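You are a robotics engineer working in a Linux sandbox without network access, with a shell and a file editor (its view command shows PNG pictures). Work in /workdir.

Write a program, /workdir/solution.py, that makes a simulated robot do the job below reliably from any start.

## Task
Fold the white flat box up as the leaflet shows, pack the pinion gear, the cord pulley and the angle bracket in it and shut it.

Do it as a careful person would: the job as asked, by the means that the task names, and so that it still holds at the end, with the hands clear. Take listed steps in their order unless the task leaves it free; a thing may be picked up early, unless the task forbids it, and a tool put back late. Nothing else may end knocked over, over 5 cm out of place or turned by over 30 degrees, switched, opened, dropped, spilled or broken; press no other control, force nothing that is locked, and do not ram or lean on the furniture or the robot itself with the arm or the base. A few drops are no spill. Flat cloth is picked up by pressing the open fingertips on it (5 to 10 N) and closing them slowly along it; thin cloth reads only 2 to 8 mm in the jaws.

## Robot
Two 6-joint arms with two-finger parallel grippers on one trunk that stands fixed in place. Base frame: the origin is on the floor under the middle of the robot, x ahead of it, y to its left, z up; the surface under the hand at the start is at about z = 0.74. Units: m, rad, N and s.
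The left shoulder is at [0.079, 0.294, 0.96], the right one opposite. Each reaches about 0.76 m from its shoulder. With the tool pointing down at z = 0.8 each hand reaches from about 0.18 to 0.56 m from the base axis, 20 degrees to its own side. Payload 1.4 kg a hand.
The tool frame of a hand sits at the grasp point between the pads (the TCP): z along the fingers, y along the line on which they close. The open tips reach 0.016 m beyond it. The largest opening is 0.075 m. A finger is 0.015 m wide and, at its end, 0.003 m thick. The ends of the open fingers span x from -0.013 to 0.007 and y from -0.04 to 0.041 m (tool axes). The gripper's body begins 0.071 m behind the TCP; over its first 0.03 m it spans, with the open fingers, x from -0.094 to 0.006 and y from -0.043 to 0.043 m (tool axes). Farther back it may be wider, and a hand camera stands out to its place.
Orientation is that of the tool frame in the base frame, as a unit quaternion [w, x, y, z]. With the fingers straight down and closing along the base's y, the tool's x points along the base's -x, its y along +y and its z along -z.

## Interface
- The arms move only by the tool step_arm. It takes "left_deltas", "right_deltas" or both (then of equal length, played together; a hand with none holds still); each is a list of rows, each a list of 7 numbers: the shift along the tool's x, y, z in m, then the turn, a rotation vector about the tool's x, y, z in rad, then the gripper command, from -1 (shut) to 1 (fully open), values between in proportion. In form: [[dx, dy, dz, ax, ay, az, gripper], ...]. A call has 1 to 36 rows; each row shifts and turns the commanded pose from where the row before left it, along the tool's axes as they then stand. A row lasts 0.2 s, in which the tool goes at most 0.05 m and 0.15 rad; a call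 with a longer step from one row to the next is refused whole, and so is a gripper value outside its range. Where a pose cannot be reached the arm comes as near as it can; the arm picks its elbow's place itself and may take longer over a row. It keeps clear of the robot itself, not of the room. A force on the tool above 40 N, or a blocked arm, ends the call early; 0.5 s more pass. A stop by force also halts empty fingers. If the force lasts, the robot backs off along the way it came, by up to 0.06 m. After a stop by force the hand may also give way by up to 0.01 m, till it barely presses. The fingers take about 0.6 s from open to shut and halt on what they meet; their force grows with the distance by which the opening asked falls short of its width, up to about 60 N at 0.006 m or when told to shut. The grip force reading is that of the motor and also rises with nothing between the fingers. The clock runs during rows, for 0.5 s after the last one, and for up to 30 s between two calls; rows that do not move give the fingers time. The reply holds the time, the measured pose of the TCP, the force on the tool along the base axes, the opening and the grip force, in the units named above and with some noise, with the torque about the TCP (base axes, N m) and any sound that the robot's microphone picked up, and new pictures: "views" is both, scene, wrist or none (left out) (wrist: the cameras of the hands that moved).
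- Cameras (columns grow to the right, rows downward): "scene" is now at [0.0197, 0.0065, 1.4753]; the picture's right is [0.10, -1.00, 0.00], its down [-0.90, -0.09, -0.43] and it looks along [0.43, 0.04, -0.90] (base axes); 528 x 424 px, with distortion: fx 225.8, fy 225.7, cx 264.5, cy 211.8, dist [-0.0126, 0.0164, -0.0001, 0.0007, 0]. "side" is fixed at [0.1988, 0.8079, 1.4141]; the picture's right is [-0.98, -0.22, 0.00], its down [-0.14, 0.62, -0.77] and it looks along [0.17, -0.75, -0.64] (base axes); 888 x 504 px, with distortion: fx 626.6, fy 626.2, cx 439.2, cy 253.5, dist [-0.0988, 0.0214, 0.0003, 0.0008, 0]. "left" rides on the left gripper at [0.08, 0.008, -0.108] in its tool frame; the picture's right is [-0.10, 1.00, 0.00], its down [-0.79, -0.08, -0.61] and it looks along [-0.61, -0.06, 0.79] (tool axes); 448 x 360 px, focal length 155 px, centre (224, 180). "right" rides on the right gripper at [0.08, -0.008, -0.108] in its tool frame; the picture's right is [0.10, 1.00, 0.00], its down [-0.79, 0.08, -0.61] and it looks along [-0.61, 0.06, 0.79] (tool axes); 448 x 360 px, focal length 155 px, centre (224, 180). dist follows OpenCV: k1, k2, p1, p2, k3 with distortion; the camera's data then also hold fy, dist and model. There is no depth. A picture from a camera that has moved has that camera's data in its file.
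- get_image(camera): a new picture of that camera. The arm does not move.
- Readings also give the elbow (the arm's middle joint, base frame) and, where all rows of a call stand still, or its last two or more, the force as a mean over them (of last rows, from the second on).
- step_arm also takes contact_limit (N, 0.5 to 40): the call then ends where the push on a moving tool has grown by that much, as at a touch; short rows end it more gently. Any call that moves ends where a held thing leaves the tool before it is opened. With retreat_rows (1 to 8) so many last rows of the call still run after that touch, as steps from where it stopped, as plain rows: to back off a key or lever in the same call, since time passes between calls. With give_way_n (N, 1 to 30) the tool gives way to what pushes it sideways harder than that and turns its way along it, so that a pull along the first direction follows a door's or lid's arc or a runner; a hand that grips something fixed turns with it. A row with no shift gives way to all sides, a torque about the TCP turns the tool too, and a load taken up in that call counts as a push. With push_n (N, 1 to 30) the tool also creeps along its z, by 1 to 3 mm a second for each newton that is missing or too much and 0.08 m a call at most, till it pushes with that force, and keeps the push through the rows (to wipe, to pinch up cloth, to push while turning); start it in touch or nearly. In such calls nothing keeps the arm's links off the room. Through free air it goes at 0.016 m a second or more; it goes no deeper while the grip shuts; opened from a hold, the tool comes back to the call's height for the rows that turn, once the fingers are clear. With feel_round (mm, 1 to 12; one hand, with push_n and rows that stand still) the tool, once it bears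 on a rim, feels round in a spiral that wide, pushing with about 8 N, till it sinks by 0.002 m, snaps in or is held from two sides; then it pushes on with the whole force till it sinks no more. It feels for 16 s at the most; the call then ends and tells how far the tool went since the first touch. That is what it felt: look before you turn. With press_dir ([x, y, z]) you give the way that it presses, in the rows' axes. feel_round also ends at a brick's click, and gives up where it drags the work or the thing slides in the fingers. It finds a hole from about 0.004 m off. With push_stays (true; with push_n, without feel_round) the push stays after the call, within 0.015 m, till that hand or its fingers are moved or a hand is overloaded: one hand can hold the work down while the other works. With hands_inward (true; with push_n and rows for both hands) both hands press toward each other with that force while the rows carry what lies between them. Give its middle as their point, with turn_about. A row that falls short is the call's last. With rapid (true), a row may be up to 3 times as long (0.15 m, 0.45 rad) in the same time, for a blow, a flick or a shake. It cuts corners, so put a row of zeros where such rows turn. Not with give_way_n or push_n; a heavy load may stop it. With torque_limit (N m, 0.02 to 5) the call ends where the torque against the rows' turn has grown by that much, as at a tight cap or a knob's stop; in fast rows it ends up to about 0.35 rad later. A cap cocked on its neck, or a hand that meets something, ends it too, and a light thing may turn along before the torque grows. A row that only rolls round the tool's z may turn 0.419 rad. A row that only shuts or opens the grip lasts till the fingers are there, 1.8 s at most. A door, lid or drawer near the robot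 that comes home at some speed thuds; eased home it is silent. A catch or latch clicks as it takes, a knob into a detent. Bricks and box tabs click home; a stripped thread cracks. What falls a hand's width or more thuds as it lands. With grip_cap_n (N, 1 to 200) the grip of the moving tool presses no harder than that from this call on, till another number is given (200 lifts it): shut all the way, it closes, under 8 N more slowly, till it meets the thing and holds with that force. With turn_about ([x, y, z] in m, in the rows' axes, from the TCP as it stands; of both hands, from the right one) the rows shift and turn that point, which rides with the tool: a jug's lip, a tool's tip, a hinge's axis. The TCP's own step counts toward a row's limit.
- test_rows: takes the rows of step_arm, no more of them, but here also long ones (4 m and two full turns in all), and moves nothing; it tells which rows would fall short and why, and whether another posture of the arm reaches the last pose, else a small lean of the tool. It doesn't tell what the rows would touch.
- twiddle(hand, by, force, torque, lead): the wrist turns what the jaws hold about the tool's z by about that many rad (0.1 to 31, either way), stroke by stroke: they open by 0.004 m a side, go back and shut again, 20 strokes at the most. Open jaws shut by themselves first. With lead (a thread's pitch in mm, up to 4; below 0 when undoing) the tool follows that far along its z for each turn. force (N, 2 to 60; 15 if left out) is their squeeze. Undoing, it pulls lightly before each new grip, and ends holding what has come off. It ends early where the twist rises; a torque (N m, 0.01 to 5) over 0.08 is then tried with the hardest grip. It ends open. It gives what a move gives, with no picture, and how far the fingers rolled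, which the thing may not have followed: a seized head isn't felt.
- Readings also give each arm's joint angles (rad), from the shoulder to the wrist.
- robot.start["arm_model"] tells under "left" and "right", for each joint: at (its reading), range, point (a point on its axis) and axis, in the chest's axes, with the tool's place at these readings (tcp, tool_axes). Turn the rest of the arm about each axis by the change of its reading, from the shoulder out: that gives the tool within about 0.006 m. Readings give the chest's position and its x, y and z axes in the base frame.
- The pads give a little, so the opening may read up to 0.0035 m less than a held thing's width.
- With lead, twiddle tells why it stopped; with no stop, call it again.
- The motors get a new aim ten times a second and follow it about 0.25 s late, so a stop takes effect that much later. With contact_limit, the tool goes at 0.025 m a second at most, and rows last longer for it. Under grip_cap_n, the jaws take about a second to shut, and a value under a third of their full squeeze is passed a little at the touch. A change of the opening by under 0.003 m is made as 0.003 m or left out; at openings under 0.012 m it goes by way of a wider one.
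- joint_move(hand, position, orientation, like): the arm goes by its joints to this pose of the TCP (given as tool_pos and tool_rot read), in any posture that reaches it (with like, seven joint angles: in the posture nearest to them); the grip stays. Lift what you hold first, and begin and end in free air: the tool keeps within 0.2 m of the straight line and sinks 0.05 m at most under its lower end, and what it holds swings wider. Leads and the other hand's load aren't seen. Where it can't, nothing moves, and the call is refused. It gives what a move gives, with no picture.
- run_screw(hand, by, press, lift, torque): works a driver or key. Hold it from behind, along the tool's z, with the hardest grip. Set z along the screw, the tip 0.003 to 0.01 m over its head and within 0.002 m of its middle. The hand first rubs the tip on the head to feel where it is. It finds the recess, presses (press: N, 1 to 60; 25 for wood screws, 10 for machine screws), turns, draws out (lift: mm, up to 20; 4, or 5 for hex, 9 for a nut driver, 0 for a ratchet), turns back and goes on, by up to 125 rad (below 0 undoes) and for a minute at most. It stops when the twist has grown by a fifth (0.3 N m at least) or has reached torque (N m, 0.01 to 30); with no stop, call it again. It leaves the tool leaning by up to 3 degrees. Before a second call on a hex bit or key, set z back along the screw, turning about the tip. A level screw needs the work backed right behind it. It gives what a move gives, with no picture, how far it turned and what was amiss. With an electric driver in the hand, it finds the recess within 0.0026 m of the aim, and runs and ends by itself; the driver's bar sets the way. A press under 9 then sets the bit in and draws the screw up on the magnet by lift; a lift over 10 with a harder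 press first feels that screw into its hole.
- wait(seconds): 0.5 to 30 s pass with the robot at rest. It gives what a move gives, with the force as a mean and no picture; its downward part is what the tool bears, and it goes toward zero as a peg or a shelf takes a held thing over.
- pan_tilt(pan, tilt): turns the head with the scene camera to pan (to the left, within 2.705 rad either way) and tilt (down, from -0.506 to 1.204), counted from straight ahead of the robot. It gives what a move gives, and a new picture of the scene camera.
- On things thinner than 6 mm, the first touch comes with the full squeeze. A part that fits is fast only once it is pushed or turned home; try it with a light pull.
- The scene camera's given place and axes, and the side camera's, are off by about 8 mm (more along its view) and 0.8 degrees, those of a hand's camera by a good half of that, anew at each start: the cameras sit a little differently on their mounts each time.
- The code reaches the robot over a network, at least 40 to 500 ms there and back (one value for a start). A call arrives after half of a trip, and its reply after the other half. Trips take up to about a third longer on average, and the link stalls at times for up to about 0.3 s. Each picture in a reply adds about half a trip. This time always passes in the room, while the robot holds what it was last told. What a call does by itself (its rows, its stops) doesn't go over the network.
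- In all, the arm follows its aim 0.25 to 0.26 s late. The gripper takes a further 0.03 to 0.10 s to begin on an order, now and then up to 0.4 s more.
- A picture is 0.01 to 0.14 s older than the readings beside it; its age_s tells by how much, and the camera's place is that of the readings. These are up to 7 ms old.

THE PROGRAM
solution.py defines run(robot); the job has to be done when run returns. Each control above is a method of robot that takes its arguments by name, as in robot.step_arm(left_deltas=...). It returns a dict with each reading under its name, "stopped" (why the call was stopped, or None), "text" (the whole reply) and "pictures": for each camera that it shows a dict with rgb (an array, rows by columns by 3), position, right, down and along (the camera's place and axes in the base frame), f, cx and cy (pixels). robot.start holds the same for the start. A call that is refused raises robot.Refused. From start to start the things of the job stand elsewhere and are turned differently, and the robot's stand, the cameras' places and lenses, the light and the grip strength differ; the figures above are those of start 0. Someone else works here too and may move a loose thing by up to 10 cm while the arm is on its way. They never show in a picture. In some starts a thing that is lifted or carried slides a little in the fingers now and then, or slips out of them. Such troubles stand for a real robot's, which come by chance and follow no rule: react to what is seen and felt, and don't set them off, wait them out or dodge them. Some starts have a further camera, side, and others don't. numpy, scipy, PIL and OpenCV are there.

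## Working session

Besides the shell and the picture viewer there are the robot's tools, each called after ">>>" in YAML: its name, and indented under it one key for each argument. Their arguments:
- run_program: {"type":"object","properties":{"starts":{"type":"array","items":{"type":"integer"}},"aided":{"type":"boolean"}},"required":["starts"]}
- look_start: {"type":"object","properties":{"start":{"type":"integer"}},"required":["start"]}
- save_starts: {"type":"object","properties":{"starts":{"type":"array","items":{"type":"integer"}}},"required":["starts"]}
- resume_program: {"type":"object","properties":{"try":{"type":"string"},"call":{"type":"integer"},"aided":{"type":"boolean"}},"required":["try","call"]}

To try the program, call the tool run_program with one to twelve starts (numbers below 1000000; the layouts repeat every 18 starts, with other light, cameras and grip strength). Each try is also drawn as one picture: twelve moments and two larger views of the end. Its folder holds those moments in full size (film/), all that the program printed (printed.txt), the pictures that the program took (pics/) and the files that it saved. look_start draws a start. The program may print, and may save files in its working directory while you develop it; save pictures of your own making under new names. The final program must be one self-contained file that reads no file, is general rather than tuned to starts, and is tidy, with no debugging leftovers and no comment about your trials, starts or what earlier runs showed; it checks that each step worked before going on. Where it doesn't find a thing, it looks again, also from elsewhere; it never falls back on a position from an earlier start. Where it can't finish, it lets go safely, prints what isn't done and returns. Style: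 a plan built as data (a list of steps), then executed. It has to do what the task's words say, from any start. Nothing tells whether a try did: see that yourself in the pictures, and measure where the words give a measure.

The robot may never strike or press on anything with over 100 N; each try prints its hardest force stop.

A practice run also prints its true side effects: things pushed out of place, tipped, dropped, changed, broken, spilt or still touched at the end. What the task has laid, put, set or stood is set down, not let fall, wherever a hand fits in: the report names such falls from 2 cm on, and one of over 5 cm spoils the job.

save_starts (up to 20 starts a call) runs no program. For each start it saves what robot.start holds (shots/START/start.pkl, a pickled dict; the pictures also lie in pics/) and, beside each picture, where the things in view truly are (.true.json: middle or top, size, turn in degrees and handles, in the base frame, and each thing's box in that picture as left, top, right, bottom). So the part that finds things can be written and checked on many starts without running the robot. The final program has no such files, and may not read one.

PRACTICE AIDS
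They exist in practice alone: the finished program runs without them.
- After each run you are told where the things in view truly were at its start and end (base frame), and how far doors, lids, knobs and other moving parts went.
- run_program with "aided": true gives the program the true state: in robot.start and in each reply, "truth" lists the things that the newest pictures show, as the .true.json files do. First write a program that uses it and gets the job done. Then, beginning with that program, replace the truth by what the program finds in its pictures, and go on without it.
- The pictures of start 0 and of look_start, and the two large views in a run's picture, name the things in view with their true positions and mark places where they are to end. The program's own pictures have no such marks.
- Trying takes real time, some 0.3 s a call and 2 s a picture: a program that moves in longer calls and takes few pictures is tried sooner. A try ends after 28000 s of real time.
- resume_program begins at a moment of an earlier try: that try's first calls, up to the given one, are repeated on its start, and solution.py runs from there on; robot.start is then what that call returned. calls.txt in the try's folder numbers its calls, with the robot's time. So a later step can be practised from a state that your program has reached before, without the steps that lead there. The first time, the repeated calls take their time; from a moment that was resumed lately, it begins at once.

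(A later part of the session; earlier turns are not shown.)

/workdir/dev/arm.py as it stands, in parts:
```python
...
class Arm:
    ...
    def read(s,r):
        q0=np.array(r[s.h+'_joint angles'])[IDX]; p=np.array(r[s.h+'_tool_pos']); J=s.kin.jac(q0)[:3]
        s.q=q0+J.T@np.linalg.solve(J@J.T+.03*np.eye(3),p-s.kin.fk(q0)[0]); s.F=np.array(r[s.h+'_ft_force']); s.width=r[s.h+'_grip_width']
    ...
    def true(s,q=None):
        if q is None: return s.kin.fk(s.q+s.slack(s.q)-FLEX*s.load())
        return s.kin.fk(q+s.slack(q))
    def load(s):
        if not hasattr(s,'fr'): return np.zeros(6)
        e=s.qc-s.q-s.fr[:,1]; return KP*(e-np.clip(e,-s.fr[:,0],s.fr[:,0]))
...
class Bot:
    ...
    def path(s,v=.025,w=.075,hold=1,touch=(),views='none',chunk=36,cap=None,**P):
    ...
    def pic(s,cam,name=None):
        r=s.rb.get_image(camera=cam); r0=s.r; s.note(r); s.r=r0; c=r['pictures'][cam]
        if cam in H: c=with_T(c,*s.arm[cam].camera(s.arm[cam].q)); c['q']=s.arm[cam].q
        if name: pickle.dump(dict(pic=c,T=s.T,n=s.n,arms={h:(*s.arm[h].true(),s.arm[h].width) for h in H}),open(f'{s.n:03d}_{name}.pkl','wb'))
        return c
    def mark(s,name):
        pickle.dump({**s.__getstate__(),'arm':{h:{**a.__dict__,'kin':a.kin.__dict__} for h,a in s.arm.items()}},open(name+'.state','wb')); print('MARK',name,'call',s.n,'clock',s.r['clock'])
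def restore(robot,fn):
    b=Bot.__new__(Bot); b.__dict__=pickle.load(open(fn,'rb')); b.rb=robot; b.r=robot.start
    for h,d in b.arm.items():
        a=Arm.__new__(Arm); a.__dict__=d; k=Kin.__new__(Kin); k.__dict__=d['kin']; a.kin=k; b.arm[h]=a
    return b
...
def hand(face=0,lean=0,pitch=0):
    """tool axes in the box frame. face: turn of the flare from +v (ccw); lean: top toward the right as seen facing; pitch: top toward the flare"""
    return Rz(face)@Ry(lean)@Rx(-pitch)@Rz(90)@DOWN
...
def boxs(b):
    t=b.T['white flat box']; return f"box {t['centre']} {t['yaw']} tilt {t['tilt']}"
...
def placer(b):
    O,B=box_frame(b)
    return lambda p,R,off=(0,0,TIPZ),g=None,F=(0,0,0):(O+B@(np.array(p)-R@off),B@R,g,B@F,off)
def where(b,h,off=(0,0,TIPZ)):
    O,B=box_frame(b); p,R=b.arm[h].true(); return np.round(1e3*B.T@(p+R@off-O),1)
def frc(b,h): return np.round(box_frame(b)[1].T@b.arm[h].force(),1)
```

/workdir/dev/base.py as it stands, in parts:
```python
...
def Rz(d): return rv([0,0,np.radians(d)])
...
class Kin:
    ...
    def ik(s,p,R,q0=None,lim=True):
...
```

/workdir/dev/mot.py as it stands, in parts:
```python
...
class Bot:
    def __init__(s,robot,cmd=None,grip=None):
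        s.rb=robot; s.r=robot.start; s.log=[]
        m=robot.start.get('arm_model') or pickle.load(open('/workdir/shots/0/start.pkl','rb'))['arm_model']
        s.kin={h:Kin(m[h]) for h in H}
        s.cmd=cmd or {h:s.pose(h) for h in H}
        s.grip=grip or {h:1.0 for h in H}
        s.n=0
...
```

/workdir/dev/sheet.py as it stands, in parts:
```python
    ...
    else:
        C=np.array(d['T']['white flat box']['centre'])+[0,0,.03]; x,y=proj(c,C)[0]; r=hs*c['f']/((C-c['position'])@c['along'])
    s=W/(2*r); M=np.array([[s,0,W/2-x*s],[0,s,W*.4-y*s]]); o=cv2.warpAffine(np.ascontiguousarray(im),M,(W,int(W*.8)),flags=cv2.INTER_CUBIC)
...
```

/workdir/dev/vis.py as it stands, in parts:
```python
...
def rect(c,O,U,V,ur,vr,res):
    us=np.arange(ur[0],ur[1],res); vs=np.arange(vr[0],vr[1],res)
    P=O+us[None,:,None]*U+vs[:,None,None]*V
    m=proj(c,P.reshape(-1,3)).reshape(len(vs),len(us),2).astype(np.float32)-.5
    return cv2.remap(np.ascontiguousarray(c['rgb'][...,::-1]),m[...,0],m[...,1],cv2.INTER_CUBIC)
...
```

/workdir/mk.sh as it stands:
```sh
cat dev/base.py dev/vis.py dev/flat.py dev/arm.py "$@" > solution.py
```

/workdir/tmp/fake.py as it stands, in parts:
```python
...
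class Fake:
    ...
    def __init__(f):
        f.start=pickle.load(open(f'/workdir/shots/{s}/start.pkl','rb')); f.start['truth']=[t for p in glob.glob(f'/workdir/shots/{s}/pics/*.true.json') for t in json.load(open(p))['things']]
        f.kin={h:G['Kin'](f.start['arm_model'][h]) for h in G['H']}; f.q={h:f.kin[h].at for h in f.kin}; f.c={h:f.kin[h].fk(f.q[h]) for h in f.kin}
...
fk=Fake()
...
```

>>> resume_program:
  try: "005_start4"
  call: 22
  aided: true

```text
start 4: the program crashed; ended at 59 s after 15 calls; force stops 0; side effects: flatbox is still touched; picture: runs/012_start4/film.png
truly, at the start (base frame, m): white flat box middle [0.367, 0.046, 0.741], turned -106.0 degrees; pinion gear middle [0.262, 0.26, 0.751], turned 154.0 degrees; white flat box inside top [0.368, 0.045, 0.743], turned -106.0 degrees; cord pulley middle [0.373, -0.184, 0.75], turned 93.0 degrees; angle bracket middle [0.271, -0.148, 0.751], turned 12.0 degrees; white flat box left side middle [0.396, 0.147, 0.741], turned to 0.0 degrees (shut 90.0, open 0.0); white flat box left front ear middle [0.318, 0.169, 0.741], turned to 0.0 degrees (shut 90.0, open 0.0); white flat box left back ear middle [0.473, 0.124, 0.741], turned to 0.0 degrees (shut 90.0, open 0.0); white flat box front wall middle [0.289, 0.068, 0.741], turned to -0.0 degrees (shut 90.0, open 0.0); white flat box wall top middle [0.268, 0.075, 0.741], turned to -0.0 degrees (shut 90.0, open 0.0); white flat box inner wall middle [0.247, 0.081, 0.741], turned to 0.0 degrees (shut 90.0, open 0.0); white flat box back wall middle [0.445, 0.023, 0.741], turned to -0.0 degrees (shut 90.0, open 0.0); white flat box right side middle [0.337, -0.055, 0.741], turned to 0.0 degrees (shut 90.0, open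 0.0); white flat box right front ear middle [0.259, -0.032, 0.741], turned to 0.0 degrees (shut 90.0, open 0.0); white flat box left lid wing middle [0.547, 0.092, 0.741], turned to 0.0 degrees (shut 90.0, open 0.0); white flat box right back ear middle [0.414, -0.078, 0.741], turned to 0.0 degrees (shut 90.0, open 0.0)
truly, at the end (base frame, m): white flat box middle [0.366, 0.037, 0.741], turned -106.0 degrees; pinion gear middle [0.262, 0.26, 0.751], turned 154.0 degrees; white flat box inside top [0.367, 0.036, 0.743], turned -106.0 degrees; cord pulley middle [0.373, -0.184, 0.75], turned 93.0 degrees; angle bracket middle [0.271, -0.148, 0.751], turned 12.0 degrees; white flat box right side middle [0.337, -0.064, 0.742], turned to 3.0 degrees (shut 90.0, open 0.0); white flat box right front ear middle [0.258, -0.042, 0.742], turned to 0.0 degrees (shut 90.0, open 0.0); white flat box right back ear middle [0.414, -0.086, 0.742], turned to 0.0 degrees (shut 90.0, open 0.0); white flat box front wall middle [0.287, 0.059, 0.742], turned to 0.0 degrees (shut 90.0, open 0.0); white flat box back wall middle [0.444, 0.014, 0.742], turned to 0.0 degrees (shut 90.0, open 0.0); white flat box wall top middle [0.266, 0.065, 0.742], turned to -0.0 degrees (shut 90.0, open 0.0); white flat box inner wall middle [0.246, 0.071, 0.742], turned to -0.0 degrees (shut 90.0, open 0.0); white flat box right lid wing middle [0.493, -0.099, 0.742], turned to 0.0 degrees (shut 90.0, open 0.0); white flat box lid middle [0.517, -0.006, 0.742], turned to -0.0 degrees (shut 90.0, open 0.0); white flat box left side middle [0.395, 0.138, 0.742], turned to 0.0 degrees (shut 90.0, open 0.0); white flat box left front ear middle [0.316, 0.16, 0.742], turned to 0.0 degrees (shut 90.0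, open 0.0)
truly, parts that move: white flat box left side turns from 90 (shut) to 0 (open) degrees: 0 at the start, 0 to 0 on the way, 0 at the end; white flat box left front ear turns from 90 (shut) to 0 (open) degrees: 0 at the start, 0 to 0 on the way, 0 at the end; white flat box left back ear turns from 90 (shut) to 0 (open) degrees: 0 at the start, 0 to 0 on the way, 0 at the end; white flat box front wall turns from 90 (shut) to 0 (open) degrees: -0 at the start, -0 to -0 on the way, 0 at the end; white flat box wall top turns from 90 (shut) to 0 (open) degrees: -0 at the start, -0 to -0 on the way, -0 at the end; white flat box inner wall turns from 90 (shut) to 0 (open) degrees: 0 at the start, 0 to 0 on the way, -0 at the end; white flat box back wall turns from 90 (shut) to 0 (open) degrees: -0 at the start, -0 to -0 on the way, 0 at the end; white flat box right side turns from 90 (shut) to 0 (open) degrees: 0 at the start, 0 to 11.3 on the way, 3 at the end
    over in [71.9 -1.5  7.9] out [138.8  -1.6   3.3] w 0.0651 gf 0.0 [ 0.1 -0.  -0.2] lag 8.0 0.0 box [0.367, 0.046, 0.741] -106.0 tilt 0
    press in [72.1 -0.3  5.1] out [139.1  -0.2   0.9] w 0.0651 gf 0.1 [ -0.8  -0.1 -18.9] lag 62.0 0.0 box [0.367, 0.046, 0.741] -106.0 tilt 0
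MARK pressed call 29 clock 51.7
    pinch in [70.9 -0.9  4.8] out [119.4  -0.9   1.5] w 0.0466 gf 10.1 [ -0.7  -0.5 -20.2] lag 58.0 0.0 box [0.366, 0.043, 0.741] -106.0 tilt 0
    10 in [71.1 -1.3  4.7] out [119.1  -1.4   8.6] w 0.0462 gf 8.1 [ -0.1  -0.8 -21.5] lag 48.0 11.3 box [0.366, 0.043, 0.741] -106.0 tilt 0
    20 in [74.7 -0.8  4.7] out [101.7  -0.7  10.1] w 0.0255 gf 0.1 [  0.5   0.1 -17.3] lag 44.0 3.0 box [0.366, 0.041, 0.741] -106.0 tilt 0
    35 in [76.4 -0.5  4. ] out [78.3 -0.5  4.7] w 0.0 gf 43.7 [  0.8   0.3 -13.9] lag 42.0 3.0 box [0.366, 0.037, 0.741] -106.0 tilt 0
Traceback (most recent call last):
  File "solution.py", line 265, in run
    b.path(right=[at((ui,0,.003),hand(0,-th),inner(g),0,F=(0,0,-16))],touch=H,w=.04); b.pic('side','s'); rep(a)
    ~~~~~~^^^^^^^^^^^^^^^^^^^^^^^^^^^^^^^^^^^^^^^^^^^^^^^^^^^^^^^^^^^^^^^^^^^^^^^^^^
  File "solution.py", line 169, in path
    if m<.04: raise RuntimeError(f'{h} out of reach {p} q={q} margin {m}')
              ^^^^^^^^^^^^^^^^^^^^^^^^^^^^^^^^^^^^^^^^^^^^^^^^^^^^^^^^^^^^
RuntimeError: right out of reach [ 0.3437 -0.0353  0.7698] q=[0.7598 1.2283 0.8489 1.5324 1.8081 1.1651] margin 0.003487295188366879
```

```bash
cd /workdir; python3 dev/sheet.py 012 s 2 700 .13; ls runs/012_start4 runs/012_start4/film | head -40; cat runs/012_start4/calls.txt | cut -c1-200 | tail -16
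```

```text
runs/012_start4:
031_s.pkl
033_s.pkl
035_s.pkl
037_s.pkl
calls.txt
film
film.png
pics
pressed.state
printed.txt
solution.py

runs/012_start4/film:
00_0s.png
01_5s.png
02_14s.png
03_21s.png
04_27s.png
05_35s.png
06_35s.png
07_42s.png
08_48s.png
09_53s.png
10_59s.png
11_59s.png
22 41.9 s get_image
23 42.9 s step_arm
24 44.9 s step_arm
25 45.8 s step_arm
26 46.8 s step_arm
27 47.8 s step_arm
28 48.7 s step_arm
29 51.7 s step_arm
30 53.5 s step_arm
31 53.5 s get_image
32 55.1 s step_arm
33 55.2 s get_image
34 57.4 s step_arm
35 57.5 s get_image
36 59.3 s step_arm
37 59.4 s get_image
```

View /workdir/tmp/a.png

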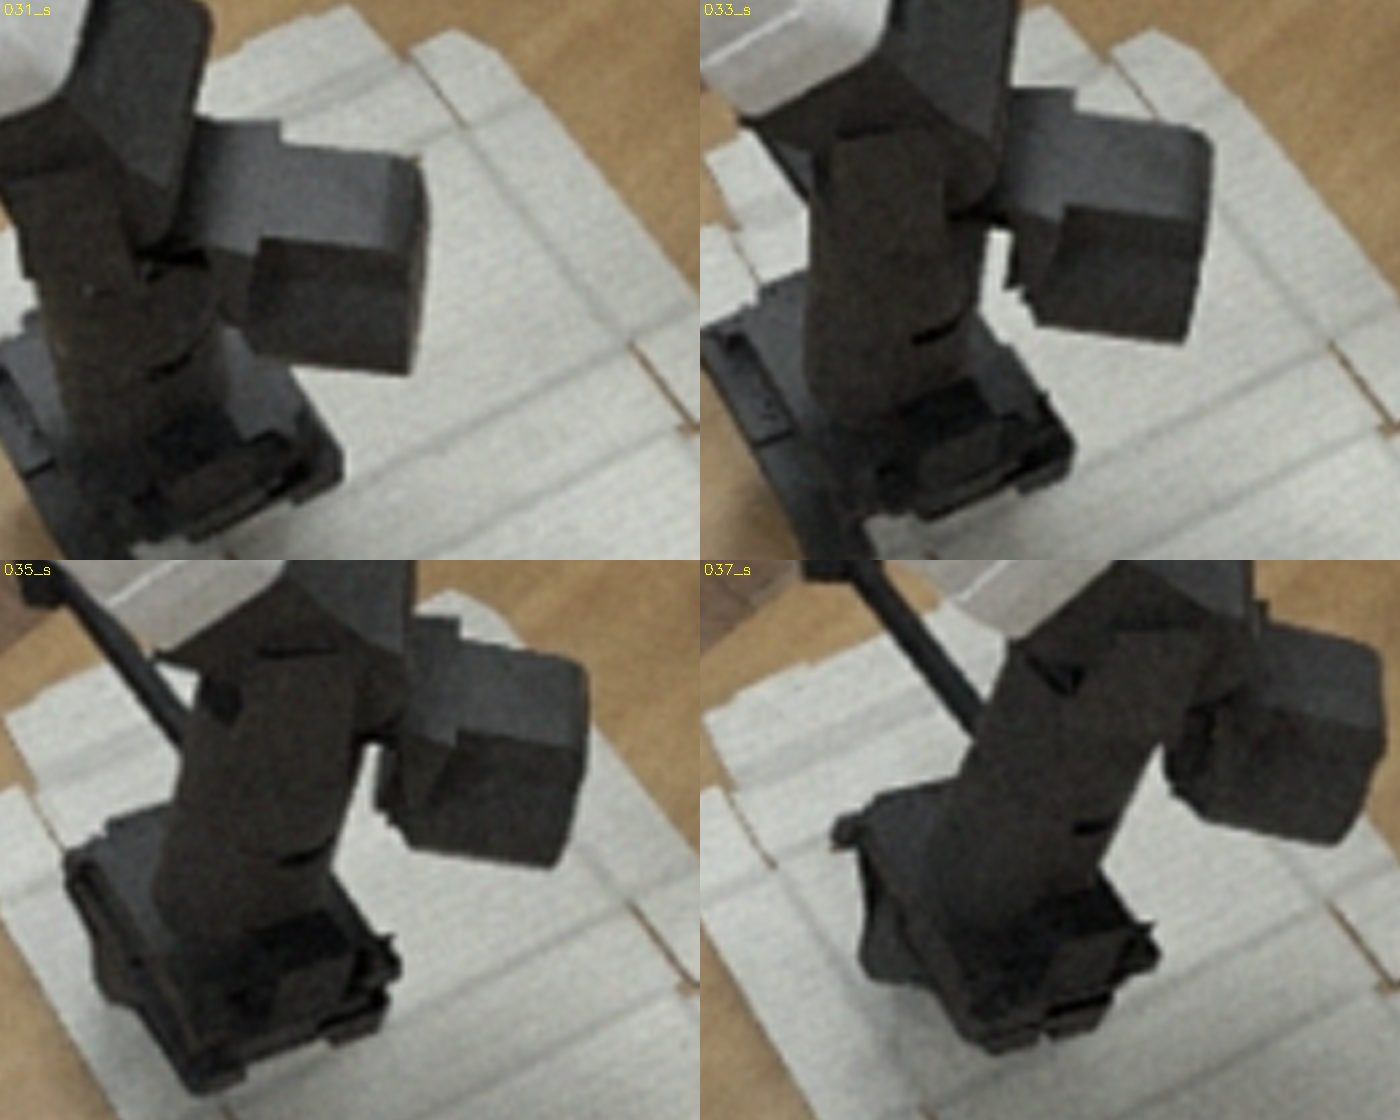

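```bash
cd /workdir; cat > tmp/e1.py <<'E'
def run(robot):
    b=restore(robot,'/workdir/runs/012_start4/pressed.state'); at=placer(b); h='right'; t0=time.time()
    inner=lambda g:np.array([0,-g/2-.001,.0165]); outer=lambda g:np.array([0,g/2+.001,.0165])
    R=hand(0,0)
    if (R@inner(.05))[0]>0: inner,outer=outer,inner
    def rep(tag):
        w=b.arm[h].width; A=b.arm[h]
        print('   ',tag,'in',where(b,h,inner(w)),'out',where(b,h,outer(w)),'w',w,'gf',b.r[h+'_grasp_force'],frc(b,h),'lag',np.round(np.linalg.norm(A.cmd[0]-A.kin.fk(A.q)[0])*1e3),b.T['right side']['now'],boxs(b))
    ui=.070; R=hand(0,4.2); g=.053
    b.path(right=[at((ui,0,.003),R,inner(g),0,F=(0,0,-18))],touch=H,cap=16,hold=5); b.pic('right','r'); rep('pinch')
    def P(a):
        e=np.array([.0865+.0375*np.cos(np.radians(a))-ui,.0375*np.sin(np.radians(a))-.002]); th=np.degrees(np.arctan2(e[1],e[0])); g=np.hypot(*e)
        return at((ui,0,.003),hand(0,-th),inner(g),0,F=(0,0,-18))
    b.path(right=[P(a) for a in (10,20)],touch=H,w=.06); b.pic('right','r'); rep(20)
    b.path(right=[P(a) for a in (28,36)],touch=H,w=.06); b.pic('right','r'); rep(36)
    b.path(right=[()],touch=H,hold=10); b.pic('right','r'); rep('wait')
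    b.path(right=[at((ui,0,.003),hand(0,-22),inner(.07),.07,F=(0,0,-10))],touch=H,hold=3); b.pic('right','r'); rep('open'); b.mark('open')
    print(time.time()-t0)
E
sh mk.sh tmp/e1.py; python3 tmp/fake.py 4
```

```text
fake ok
```

>>> resume_program:
  try: "012_start4"
  call: 29
  aided: true

```text
start 4: the program ran to its end; ended at 63 s after 10 calls; force stops 0; side effects: flatbox is still touched; picture: runs/013_start4/film.png
truly, at the start (base frame, m): white flat box middle [0.367, 0.046, 0.741], turned -106.0 degrees; pinion gear middle [0.262, 0.26, 0.751], turned 154.0 degrees; white flat box inside top [0.368, 0.045, 0.743], turned -106.0 degrees; cord pulley middle [0.373, -0.184, 0.75], turned 93.0 degrees; angle bracket middle [0.271, -0.148, 0.751], turned 12.0 degrees; white flat box left side middle [0.396, 0.147, 0.741], turned to 0.0 degrees (shut 90.0, open 0.0); white flat box left front ear middle [0.318, 0.169, 0.741], turned to 0.0 degrees (shut 90.0, open 0.0); white flat box left back ear middle [0.473, 0.124, 0.741], turned to 0.0 degrees (shut 90.0, open 0.0); white flat box front wall middle [0.289, 0.068, 0.741], turned to -0.0 degrees (shut 90.0, open 0.0); white flat box wall top middle [0.268, 0.075, 0.741], turned to -0.0 degrees (shut 90.0, open 0.0); white flat box inner wall middle [0.247, 0.081, 0.741], turned to 0.0 degrees (shut 90.0, open 0.0); white flat box back wall middle [0.445, 0.023, 0.741], turned to -0.0 degrees (shut 90.0, open 0.0); white flat box right side middle [0.337, -0.055, 0.741], turned to 0.0 degrees (shut 90.0, open 0.0); white flat box right front ear middle [0.259, -0.032, 0.741], turned to 0.0 degrees (shut 90.0, open 0.0); white flat box left lid wing middle [0.547, 0.092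, 0.741], turned to 0.0 degrees (shut 90.0, open 0.0); white flat box right back ear middle [0.414, -0.078, 0.741], turned to 0.0 degrees (shut 90.0, open 0.0)
truly, at the end (base frame, m): white flat box middle [0.366, 0.039, 0.741], turned -106.0 degrees; pinion gear middle [0.262, 0.26, 0.751], turned 154.0 degrees; white flat box inside top [0.368, 0.038, 0.743], turned -106.0 degrees; cord pulley middle [0.373, -0.184, 0.75], turned 93.0 degrees; angle bracket middle [0.271, -0.148, 0.751], turned 12.0 degrees; white flat box right side middle [0.337, -0.062, 0.744], turned to 6.4 degrees (shut 90.0, open 0.0); white flat box right back ear middle [0.415, -0.084, 0.744], turned to 0.0 degrees (shut 90.0, open 0.0); white flat box right front ear middle [0.258, -0.039, 0.744], turned to 0.0 degrees (shut 90.0, open 0.0); white flat box front wall middle [0.288, 0.061, 0.742], turned to 0.0 degrees (shut 90.0, open 0.0); white flat box back wall middle [0.444, 0.016, 0.742], turned to 0.0 degrees (shut 90.0, open 0.0); white flat box wall top middle [0.267, 0.067, 0.742], turned to -0.0 degrees (shut 90.0, open 0.0); white flat box right lid wing middle [0.493, -0.097, 0.742], turned to 0.0 degrees (shut 90.0, open 0.0); white flat box inner wall middle [0.246, 0.073, 0.742], turned to -0.0 degrees (shut 90.0, open 0.0); white flat box lid middle [0.517, -0.005, 0.742], turned to -0.0 degrees (shut 90.0, open 0.0); white flat box left side middle [0.395, 0.14, 0.742], turned to 0.0 degrees (shut 90.0, open 0.0); white flat box left back ear middle [0.472, 0.117, 0.742], turned to 0.0 degrees (shut 90.0, open 0.0)
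truly, parts that move: white flat box left side turns from 90 (shut) to 0 (open) degrees: 0 at the start, 0 to 0 on the way, 0 at the end; white flat box left front ear turns from 90 (shut) to 0 (open) degrees: 0 at the start, 0 to 0 on the way, 0 at the end; white flat box left back ear turns from 90 (shut) to 0 (open) degrees: 0 at the start, 0 to 0 on the way, 0 at the end; white flat box front wall turns from 90 (shut) to 0 (open) degrees: -0 at the start, -0 to -0 on the way, 0 at the end; white flat box wall top turns from 90 (shut) to 0 (open) degrees: -0 at the start, -0 to -0 on the way, -0 at the end; white flat box inner wall turns from 90 (shut) to 0 (open) degrees: 0 at the start, 0 to 0 on the way, -0 at the end; white flat box back wall turns from 90 (shut) to 0 (open) degrees: -0 at the start, -0 to -0 on the way, 0 at the end; white flat box right side turns from 90 (shut) to 0 (open) degrees: 0 at the start, 0 to 20.1 on the way, 6.4 at the end
    pinch in [70.2 -0.7  5.1] out [118.7  -0.8   1.7] w 0.0466 gf 16.8 [ -0.7  -0.5 -22.7] lag 65.0 0.0 box [0.366, 0.043, 0.741] -106.0 tilt 0
    20 in [71.8 -1.8  4.9] out [118.3  -1.9  14.5] w 0.0455 gf 11.2 [  0.5  -0.5 -21.8] lag 50.0 20.1 box [0.366, 0.043, 0.741] -106.0 tilt 0
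    36 in [76.3 -1.8  5.3] out [103.4  -1.8  16.8] w 0.0274 gf 0.0 [  0.4   0.1 -18.8] lag 54.0 6.4 box [0.367, 0.043, 0.741] -106.0 tilt 0
    wait in [76.7  1.   4.4] out [78.6  1.   5.1] w 0.0 gf 38.8 [  0.8   0.1 -17.2] lag 49.0 6.4 box [0.366, 0.039, 0.741] -106.0 tilt 0
    open in [77.7  0.   4. ] out [142.5   1.   34.3] w 0.0696 gf 0.0 [-1.9 -0.3 -8.6] lag 30.0 6.4 box [0.366, 0.039, 0.741] -106.0 tilt 0
MARK open call 39 clock 62.7
42.156402349472046
```

```bash
cd /workdir; python3 dev/sheet.py 013 r 3 500 .11
```

```text
(no output)
```

View /workdir/tmp/a.png

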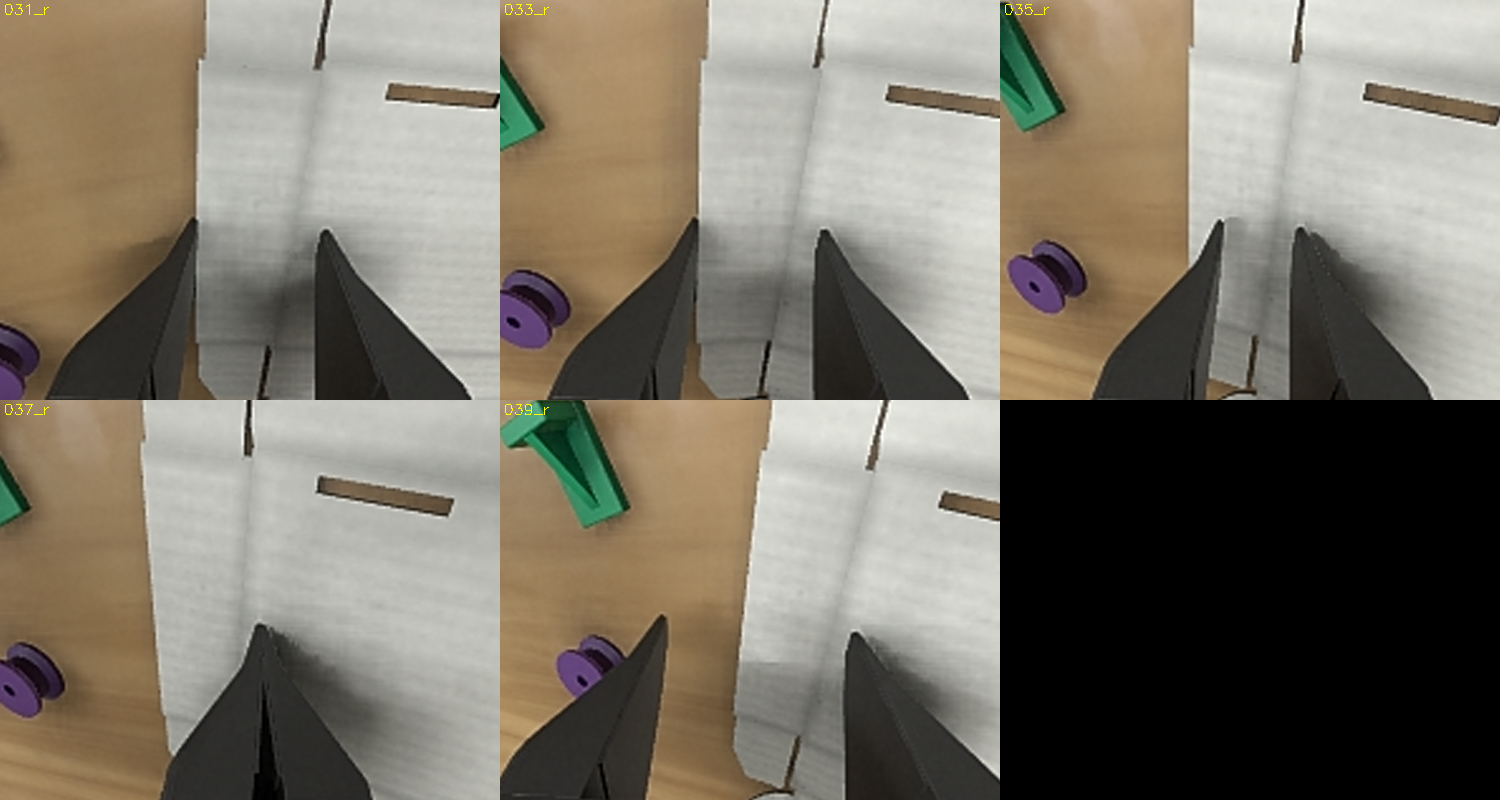

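```bash
cd /workdir
cat > tmp/reach.py <<'E'
import pickle
for f in ('base','vis','flat','arm'): exec(open(f'/workdir/dev/{f}.py').read())
st=pickle.load(open('/workdir/shots/4/start.pkl','rb')); K={h:Kin(st['arm_model'][h]) for h in H}
def marg(h,p,R):
    k=K[h]; best=-9
    for q0 in (k.at,):
        q,e=k.ik(np.array(p),R,q0,lim=False); m=np.minimum(q-k.rng[:,0],k.rng[:,1]-q)
        if e<1e-3 and m.min()>best: best=m.min(); j=m.argmin()+1
    return f'{np.degrees(best):4.0f}/{j}' if best>-9 else '  --  '
if __name__=='__main__':
    print(K['right'].rng.T); B=Rz(-90)
    for x0 in (.28,.32,.36):
        for h in H:
            for face in (0,180):
                print(x0,h[0],face,[ (l,marg(h,np.array([x0,0,.74])+B@([.085,0,.003]-hand(0,l)@Rz(face)@[0,0,.017]),B@hand(0,l)@Rz(face))) for l in (-40,-25,0,25,45,60)])
E
python3 tmp/reach.py; python3 - <<'E'
import json,glob
for s in range(18):
    T={}
    for p in glob.glob(f'/workdir/shots/{s}/pics/*.true.json'):
        for t in json.load(open(p))['things']: T[t['name']]=t
    print(s,[(n[:6],[round(v,2) for v in t['centre'][:2]]) for n,t in T.items() if 'centre' in t and (not n.startswith('white flat box ') )])
E
```

```text
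[[-2.5831 -1.5359  0.0349 -1.5359  0.0349 -2.0595]
 [ 3.0194  2.0595  3.0543  1.5359  3.1067  2.0595]]
0.28 l 0 [(-40, '  57/3'), (-25, '  66/6'), (0, '  37/4'), (25, '  --  '), (45, '  --  '), (60, '  --  ')]
0.28 l 180 [(-40, '   1/6'), (-25, '   1/6'), (0, '   3/6'), (25, '-133/6'), (45, '  --  '), (60, '  --  ')]
0.28 r 0 [(-40, '  11/4'), (-25, '  30/4'), (0, '  58/4'), (25, '  42/3'), (45, '  36/3'), (60, '  30/5')]
0.28 r 180 [(-40, '   6/6'), (-25, '  -1/6'), (0, ' -11/6'), (25, ' -21/6'), (45, ' -28/6'), (60, ' -29/6')]
0.32 l 0 [(-40, '  59/5'), (-25, '  69/4'), (0, '  31/4'), (25, '  --  '), (45, '  --  '), (60, '  --  ')]
0.32 l 180 [(-40, '  -4/6'), (-25, '  -4/6'), (0, '  -1/6'), (25, '  --  '), (45, '  --  '), (60, '  --  ')]
0.32 r 0 [(-40, '   7/4'), (-25, '  27/4'), (0, '  53/4'), (25, '  52/3'), (45, '  45/5'), (60, '  30/5')]
0.32 r 180 [(-40, '   2/6'), (-25, '  -6/6'), (0, ' -17/6'), (25, ' -27/6'), (45, ' -33/6'), (60, ' -34/6')]
0.36 l 0 [(-40, '  57/5'), (-25, '  63/4'), (0, '  23/4'), (25, '  --  '), (45, '  --  '), (60, '  --  ')]
0.36 l 180 [(-40, '  -8/6'), (-25, '  -9/6'), (0, '  -6/6'), (25, '  --  '), (45, '  --  '), (60, '  --  ')]
0.36 r 0 [(-40, '  -1/4'), (-25, '  22/4'), (0, '  48/4'), (25, '  63/3'), (45, '  45/5'), (60, '  29/5')]
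0.36 r 180 [(-40, '  -2/6'), (-25, ' -10/6'), (0, ' -22/6'), (25, ' -31/6'), (45, ' -37/6'), (60, ' -38/6')]
0 [('white ', [0.39, 0.12]), ('pinion', [0.25, 0.29]), ('cord p', [0.33, -0.13]), ('angle ', [0.5, -0.06])]
1 [('white ', [0.29, 0.09]), ('pinion', [0.31, 0.31]), ('cord p', [0.42, -0.14]), ('angle ', [0.2, -0.15])]
2 [('white ', [0.37, 0.04]), ('pinion', [0.51, 0.32]), ('cord p', [0.53, -0.22]), ('angle ', [0.49, -0.14])]
3 [('white ', [0.27, -0.03]), ('pinion', [0.23, 0.15]), ('cord p', [0.46, -0.23]), ('angle ', [0.21, -0.23])]
4 [('white ', [0.37, 0.05]), ('pinion', [0.26, 0.26]), ('cord p', [0.37, -0.18]), ('angle ', [0.27, -0.15])]
5 [('white ', [0.33, -0.02]), ('pinion', [0.32, 0.2]), ('cord p', [0.2, -0.22]), ('angle ', [0.3, -0.23])]
6 [('white ', [0.32, 0.13]), ('pinion', [0.25, 0.31]), ('cord p', [0.33, -0.13]), ('angle ', [0.2, -0.08])]
7 [('white ', [0.41, -0.04]), ('pinion', [0.26, 0.2]), ('cord p', [0.42, -0.25]), ('angle ', [0.3, -0.21])]
8 [('white ', [0.44, -0.01]), ('pinion', [0.28, 0.16]), ('cord p', [0.43, -0.25]), ('angle ', [0.32, -0.35])]
9 [('white ', [0.38, -0.03]), ('pinion', [0.41, 0.19]), ('cord p', [0.41, -0.22]), ('angle ', [0.34, -0.35])]
10 [('white ', [0.45, -0.14]), ('pinion', [0.31, 0.14]), ('cord p', [0.3, -0.29]), ('angle ', [0.47, -0.34])]
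11 [('white ', [0.37, 0.12]), ('pinion', [0.29, 0.31]), ('cord p', [0.27, -0.05]), ('angle ', [0.29, -0.12])]
12 [('white ', [0.28, -0.07]), ('pinion', [0.46, 0.11]), ('cord p', [0.38, -0.28]), ('angle ', [0.24, -0.25])]
13 [('white ', [0.36, 0.14]), ('pinion', [0.45, 0.39]), ('cord p', [0.45, -0.16]), ('angle ', [0.27, -0.17])]
14 [('white ', [0.34, -0.12]), ('pinion', [0.34, 0.17]), ('cord p', [0.24, -0.3]), ('angle ', [0.43, -0.3])]
15 [('white ', [0.29, -0.03]), ('pinion', [0.37, 0.16]), ('cord p', [0.48, -0.22]), ('angle ', [0.3, -0.24])]
16 [('white ', [0.35, 0.12]), ('pinion', [0.35, 0.32]), ('cord p', [0.3, -0.17]), ('angle ', [0.41, -0.09])]
17 [('white ', [0.38, -0.13]), ('pinion', [0.36, 0.12]), ('cord p', [0.59, -0.29]), ('angle ', [0.46, -0.31])]
```

```bash
cd /workdir; cat > tmp/t.py <<'E'
import pickle
for f in ('base','vis','flat'): exec(open(f'/workdir/dev/{f}.py').read())
out=[]
for s in range(18):
    st=pickle.load(open(f'shots/{s}/start.pkl','rb')); c=st['pictures']['scene']
    im=rect(c,np.array([0,0,.74]),np.array([0,-1.,0]),np.array([-1.,0,0]),(-.6,.6),(-.9,-.05),.0036)
    for x in np.arange(.1,.9,.1): cv2.line(im,(0,int((.9-x)/.0036)),(12,int((.9-x)/.0036)),(0,0,255),1)
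    cv2.line(im,(0,int(.3/.0036)),(400,int(.3/.0036)),(0,0,255),1)
    cv2.putText(im,str(s),(15,20),0,.6,(0,255,255),2); out.append(im)
cv2.imwrite('tmp/a.png',np.vstack([np.hstack(out[i:i+5]+[out[0]*0]*(5-len(out[i:i+5]))) for i in range(0,18,5)]))
st=pickle.load(open(f'shots/0/start.pkl','rb'))
def ray(c,px):
    K=np.array([[c['f'],0,c['cx']],[0,c['fy'],c['cy']],[0,0,1]]); x,y=cv2.undistortPoints(np.array([[px]],float),K,np.array(c['dist']))[0,0]
    return np.array(c['position']),x*np.array(c['right'])+y*np.array(c['down'])+np.array(c['along'])
for z in (.87,.89,.9,.91):
    for cam,pts in (('side',[(583,97),(548,447),(715,95),(792,487)]),('scene',[(470,318),(200,282),(468,396),(77,346)])):
        print(z,cam,[np.round((lambda p,d:p+d*(z-p[2])/d[2])(*ray(st['pictures'][cam],q))[:2],3).tolist() for q in pts])
E
python3 tmp/t.py
```

```text
0.87 side [[0.171, -0.365], [0.17, 0.441], [-0.092, -0.444], [-0.067, 0.439]]
0.87 scene [[0.074, -0.486], [0.092, 0.182], [-0.078, -0.434], [-0.075, 0.432]]
0.89 side [[0.172, -0.322], [0.171, 0.454], [-0.082, -0.398], [-0.058, 0.453]]
0.89 scene [[0.073, -0.47], [0.089, 0.176], [-0.075, -0.42], [-0.072, 0.418]]
0.9 side [[0.173, -0.3], [0.172, 0.461], [-0.076, -0.375], [-0.053, 0.459]]
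0.9 scene [[0.072, -0.462], [0.088, 0.173], [-0.074, -0.413], [-0.071, 0.411]]
0.91 side [[0.173, -0.279], [0.172, 0.468], [-0.071, -0.352], [-0.048, 0.466]]
0.91 scene [[0.071, -0.454], [0.087, 0.17], [-0.072, -0.405], [-0.069, 0.404]]
```

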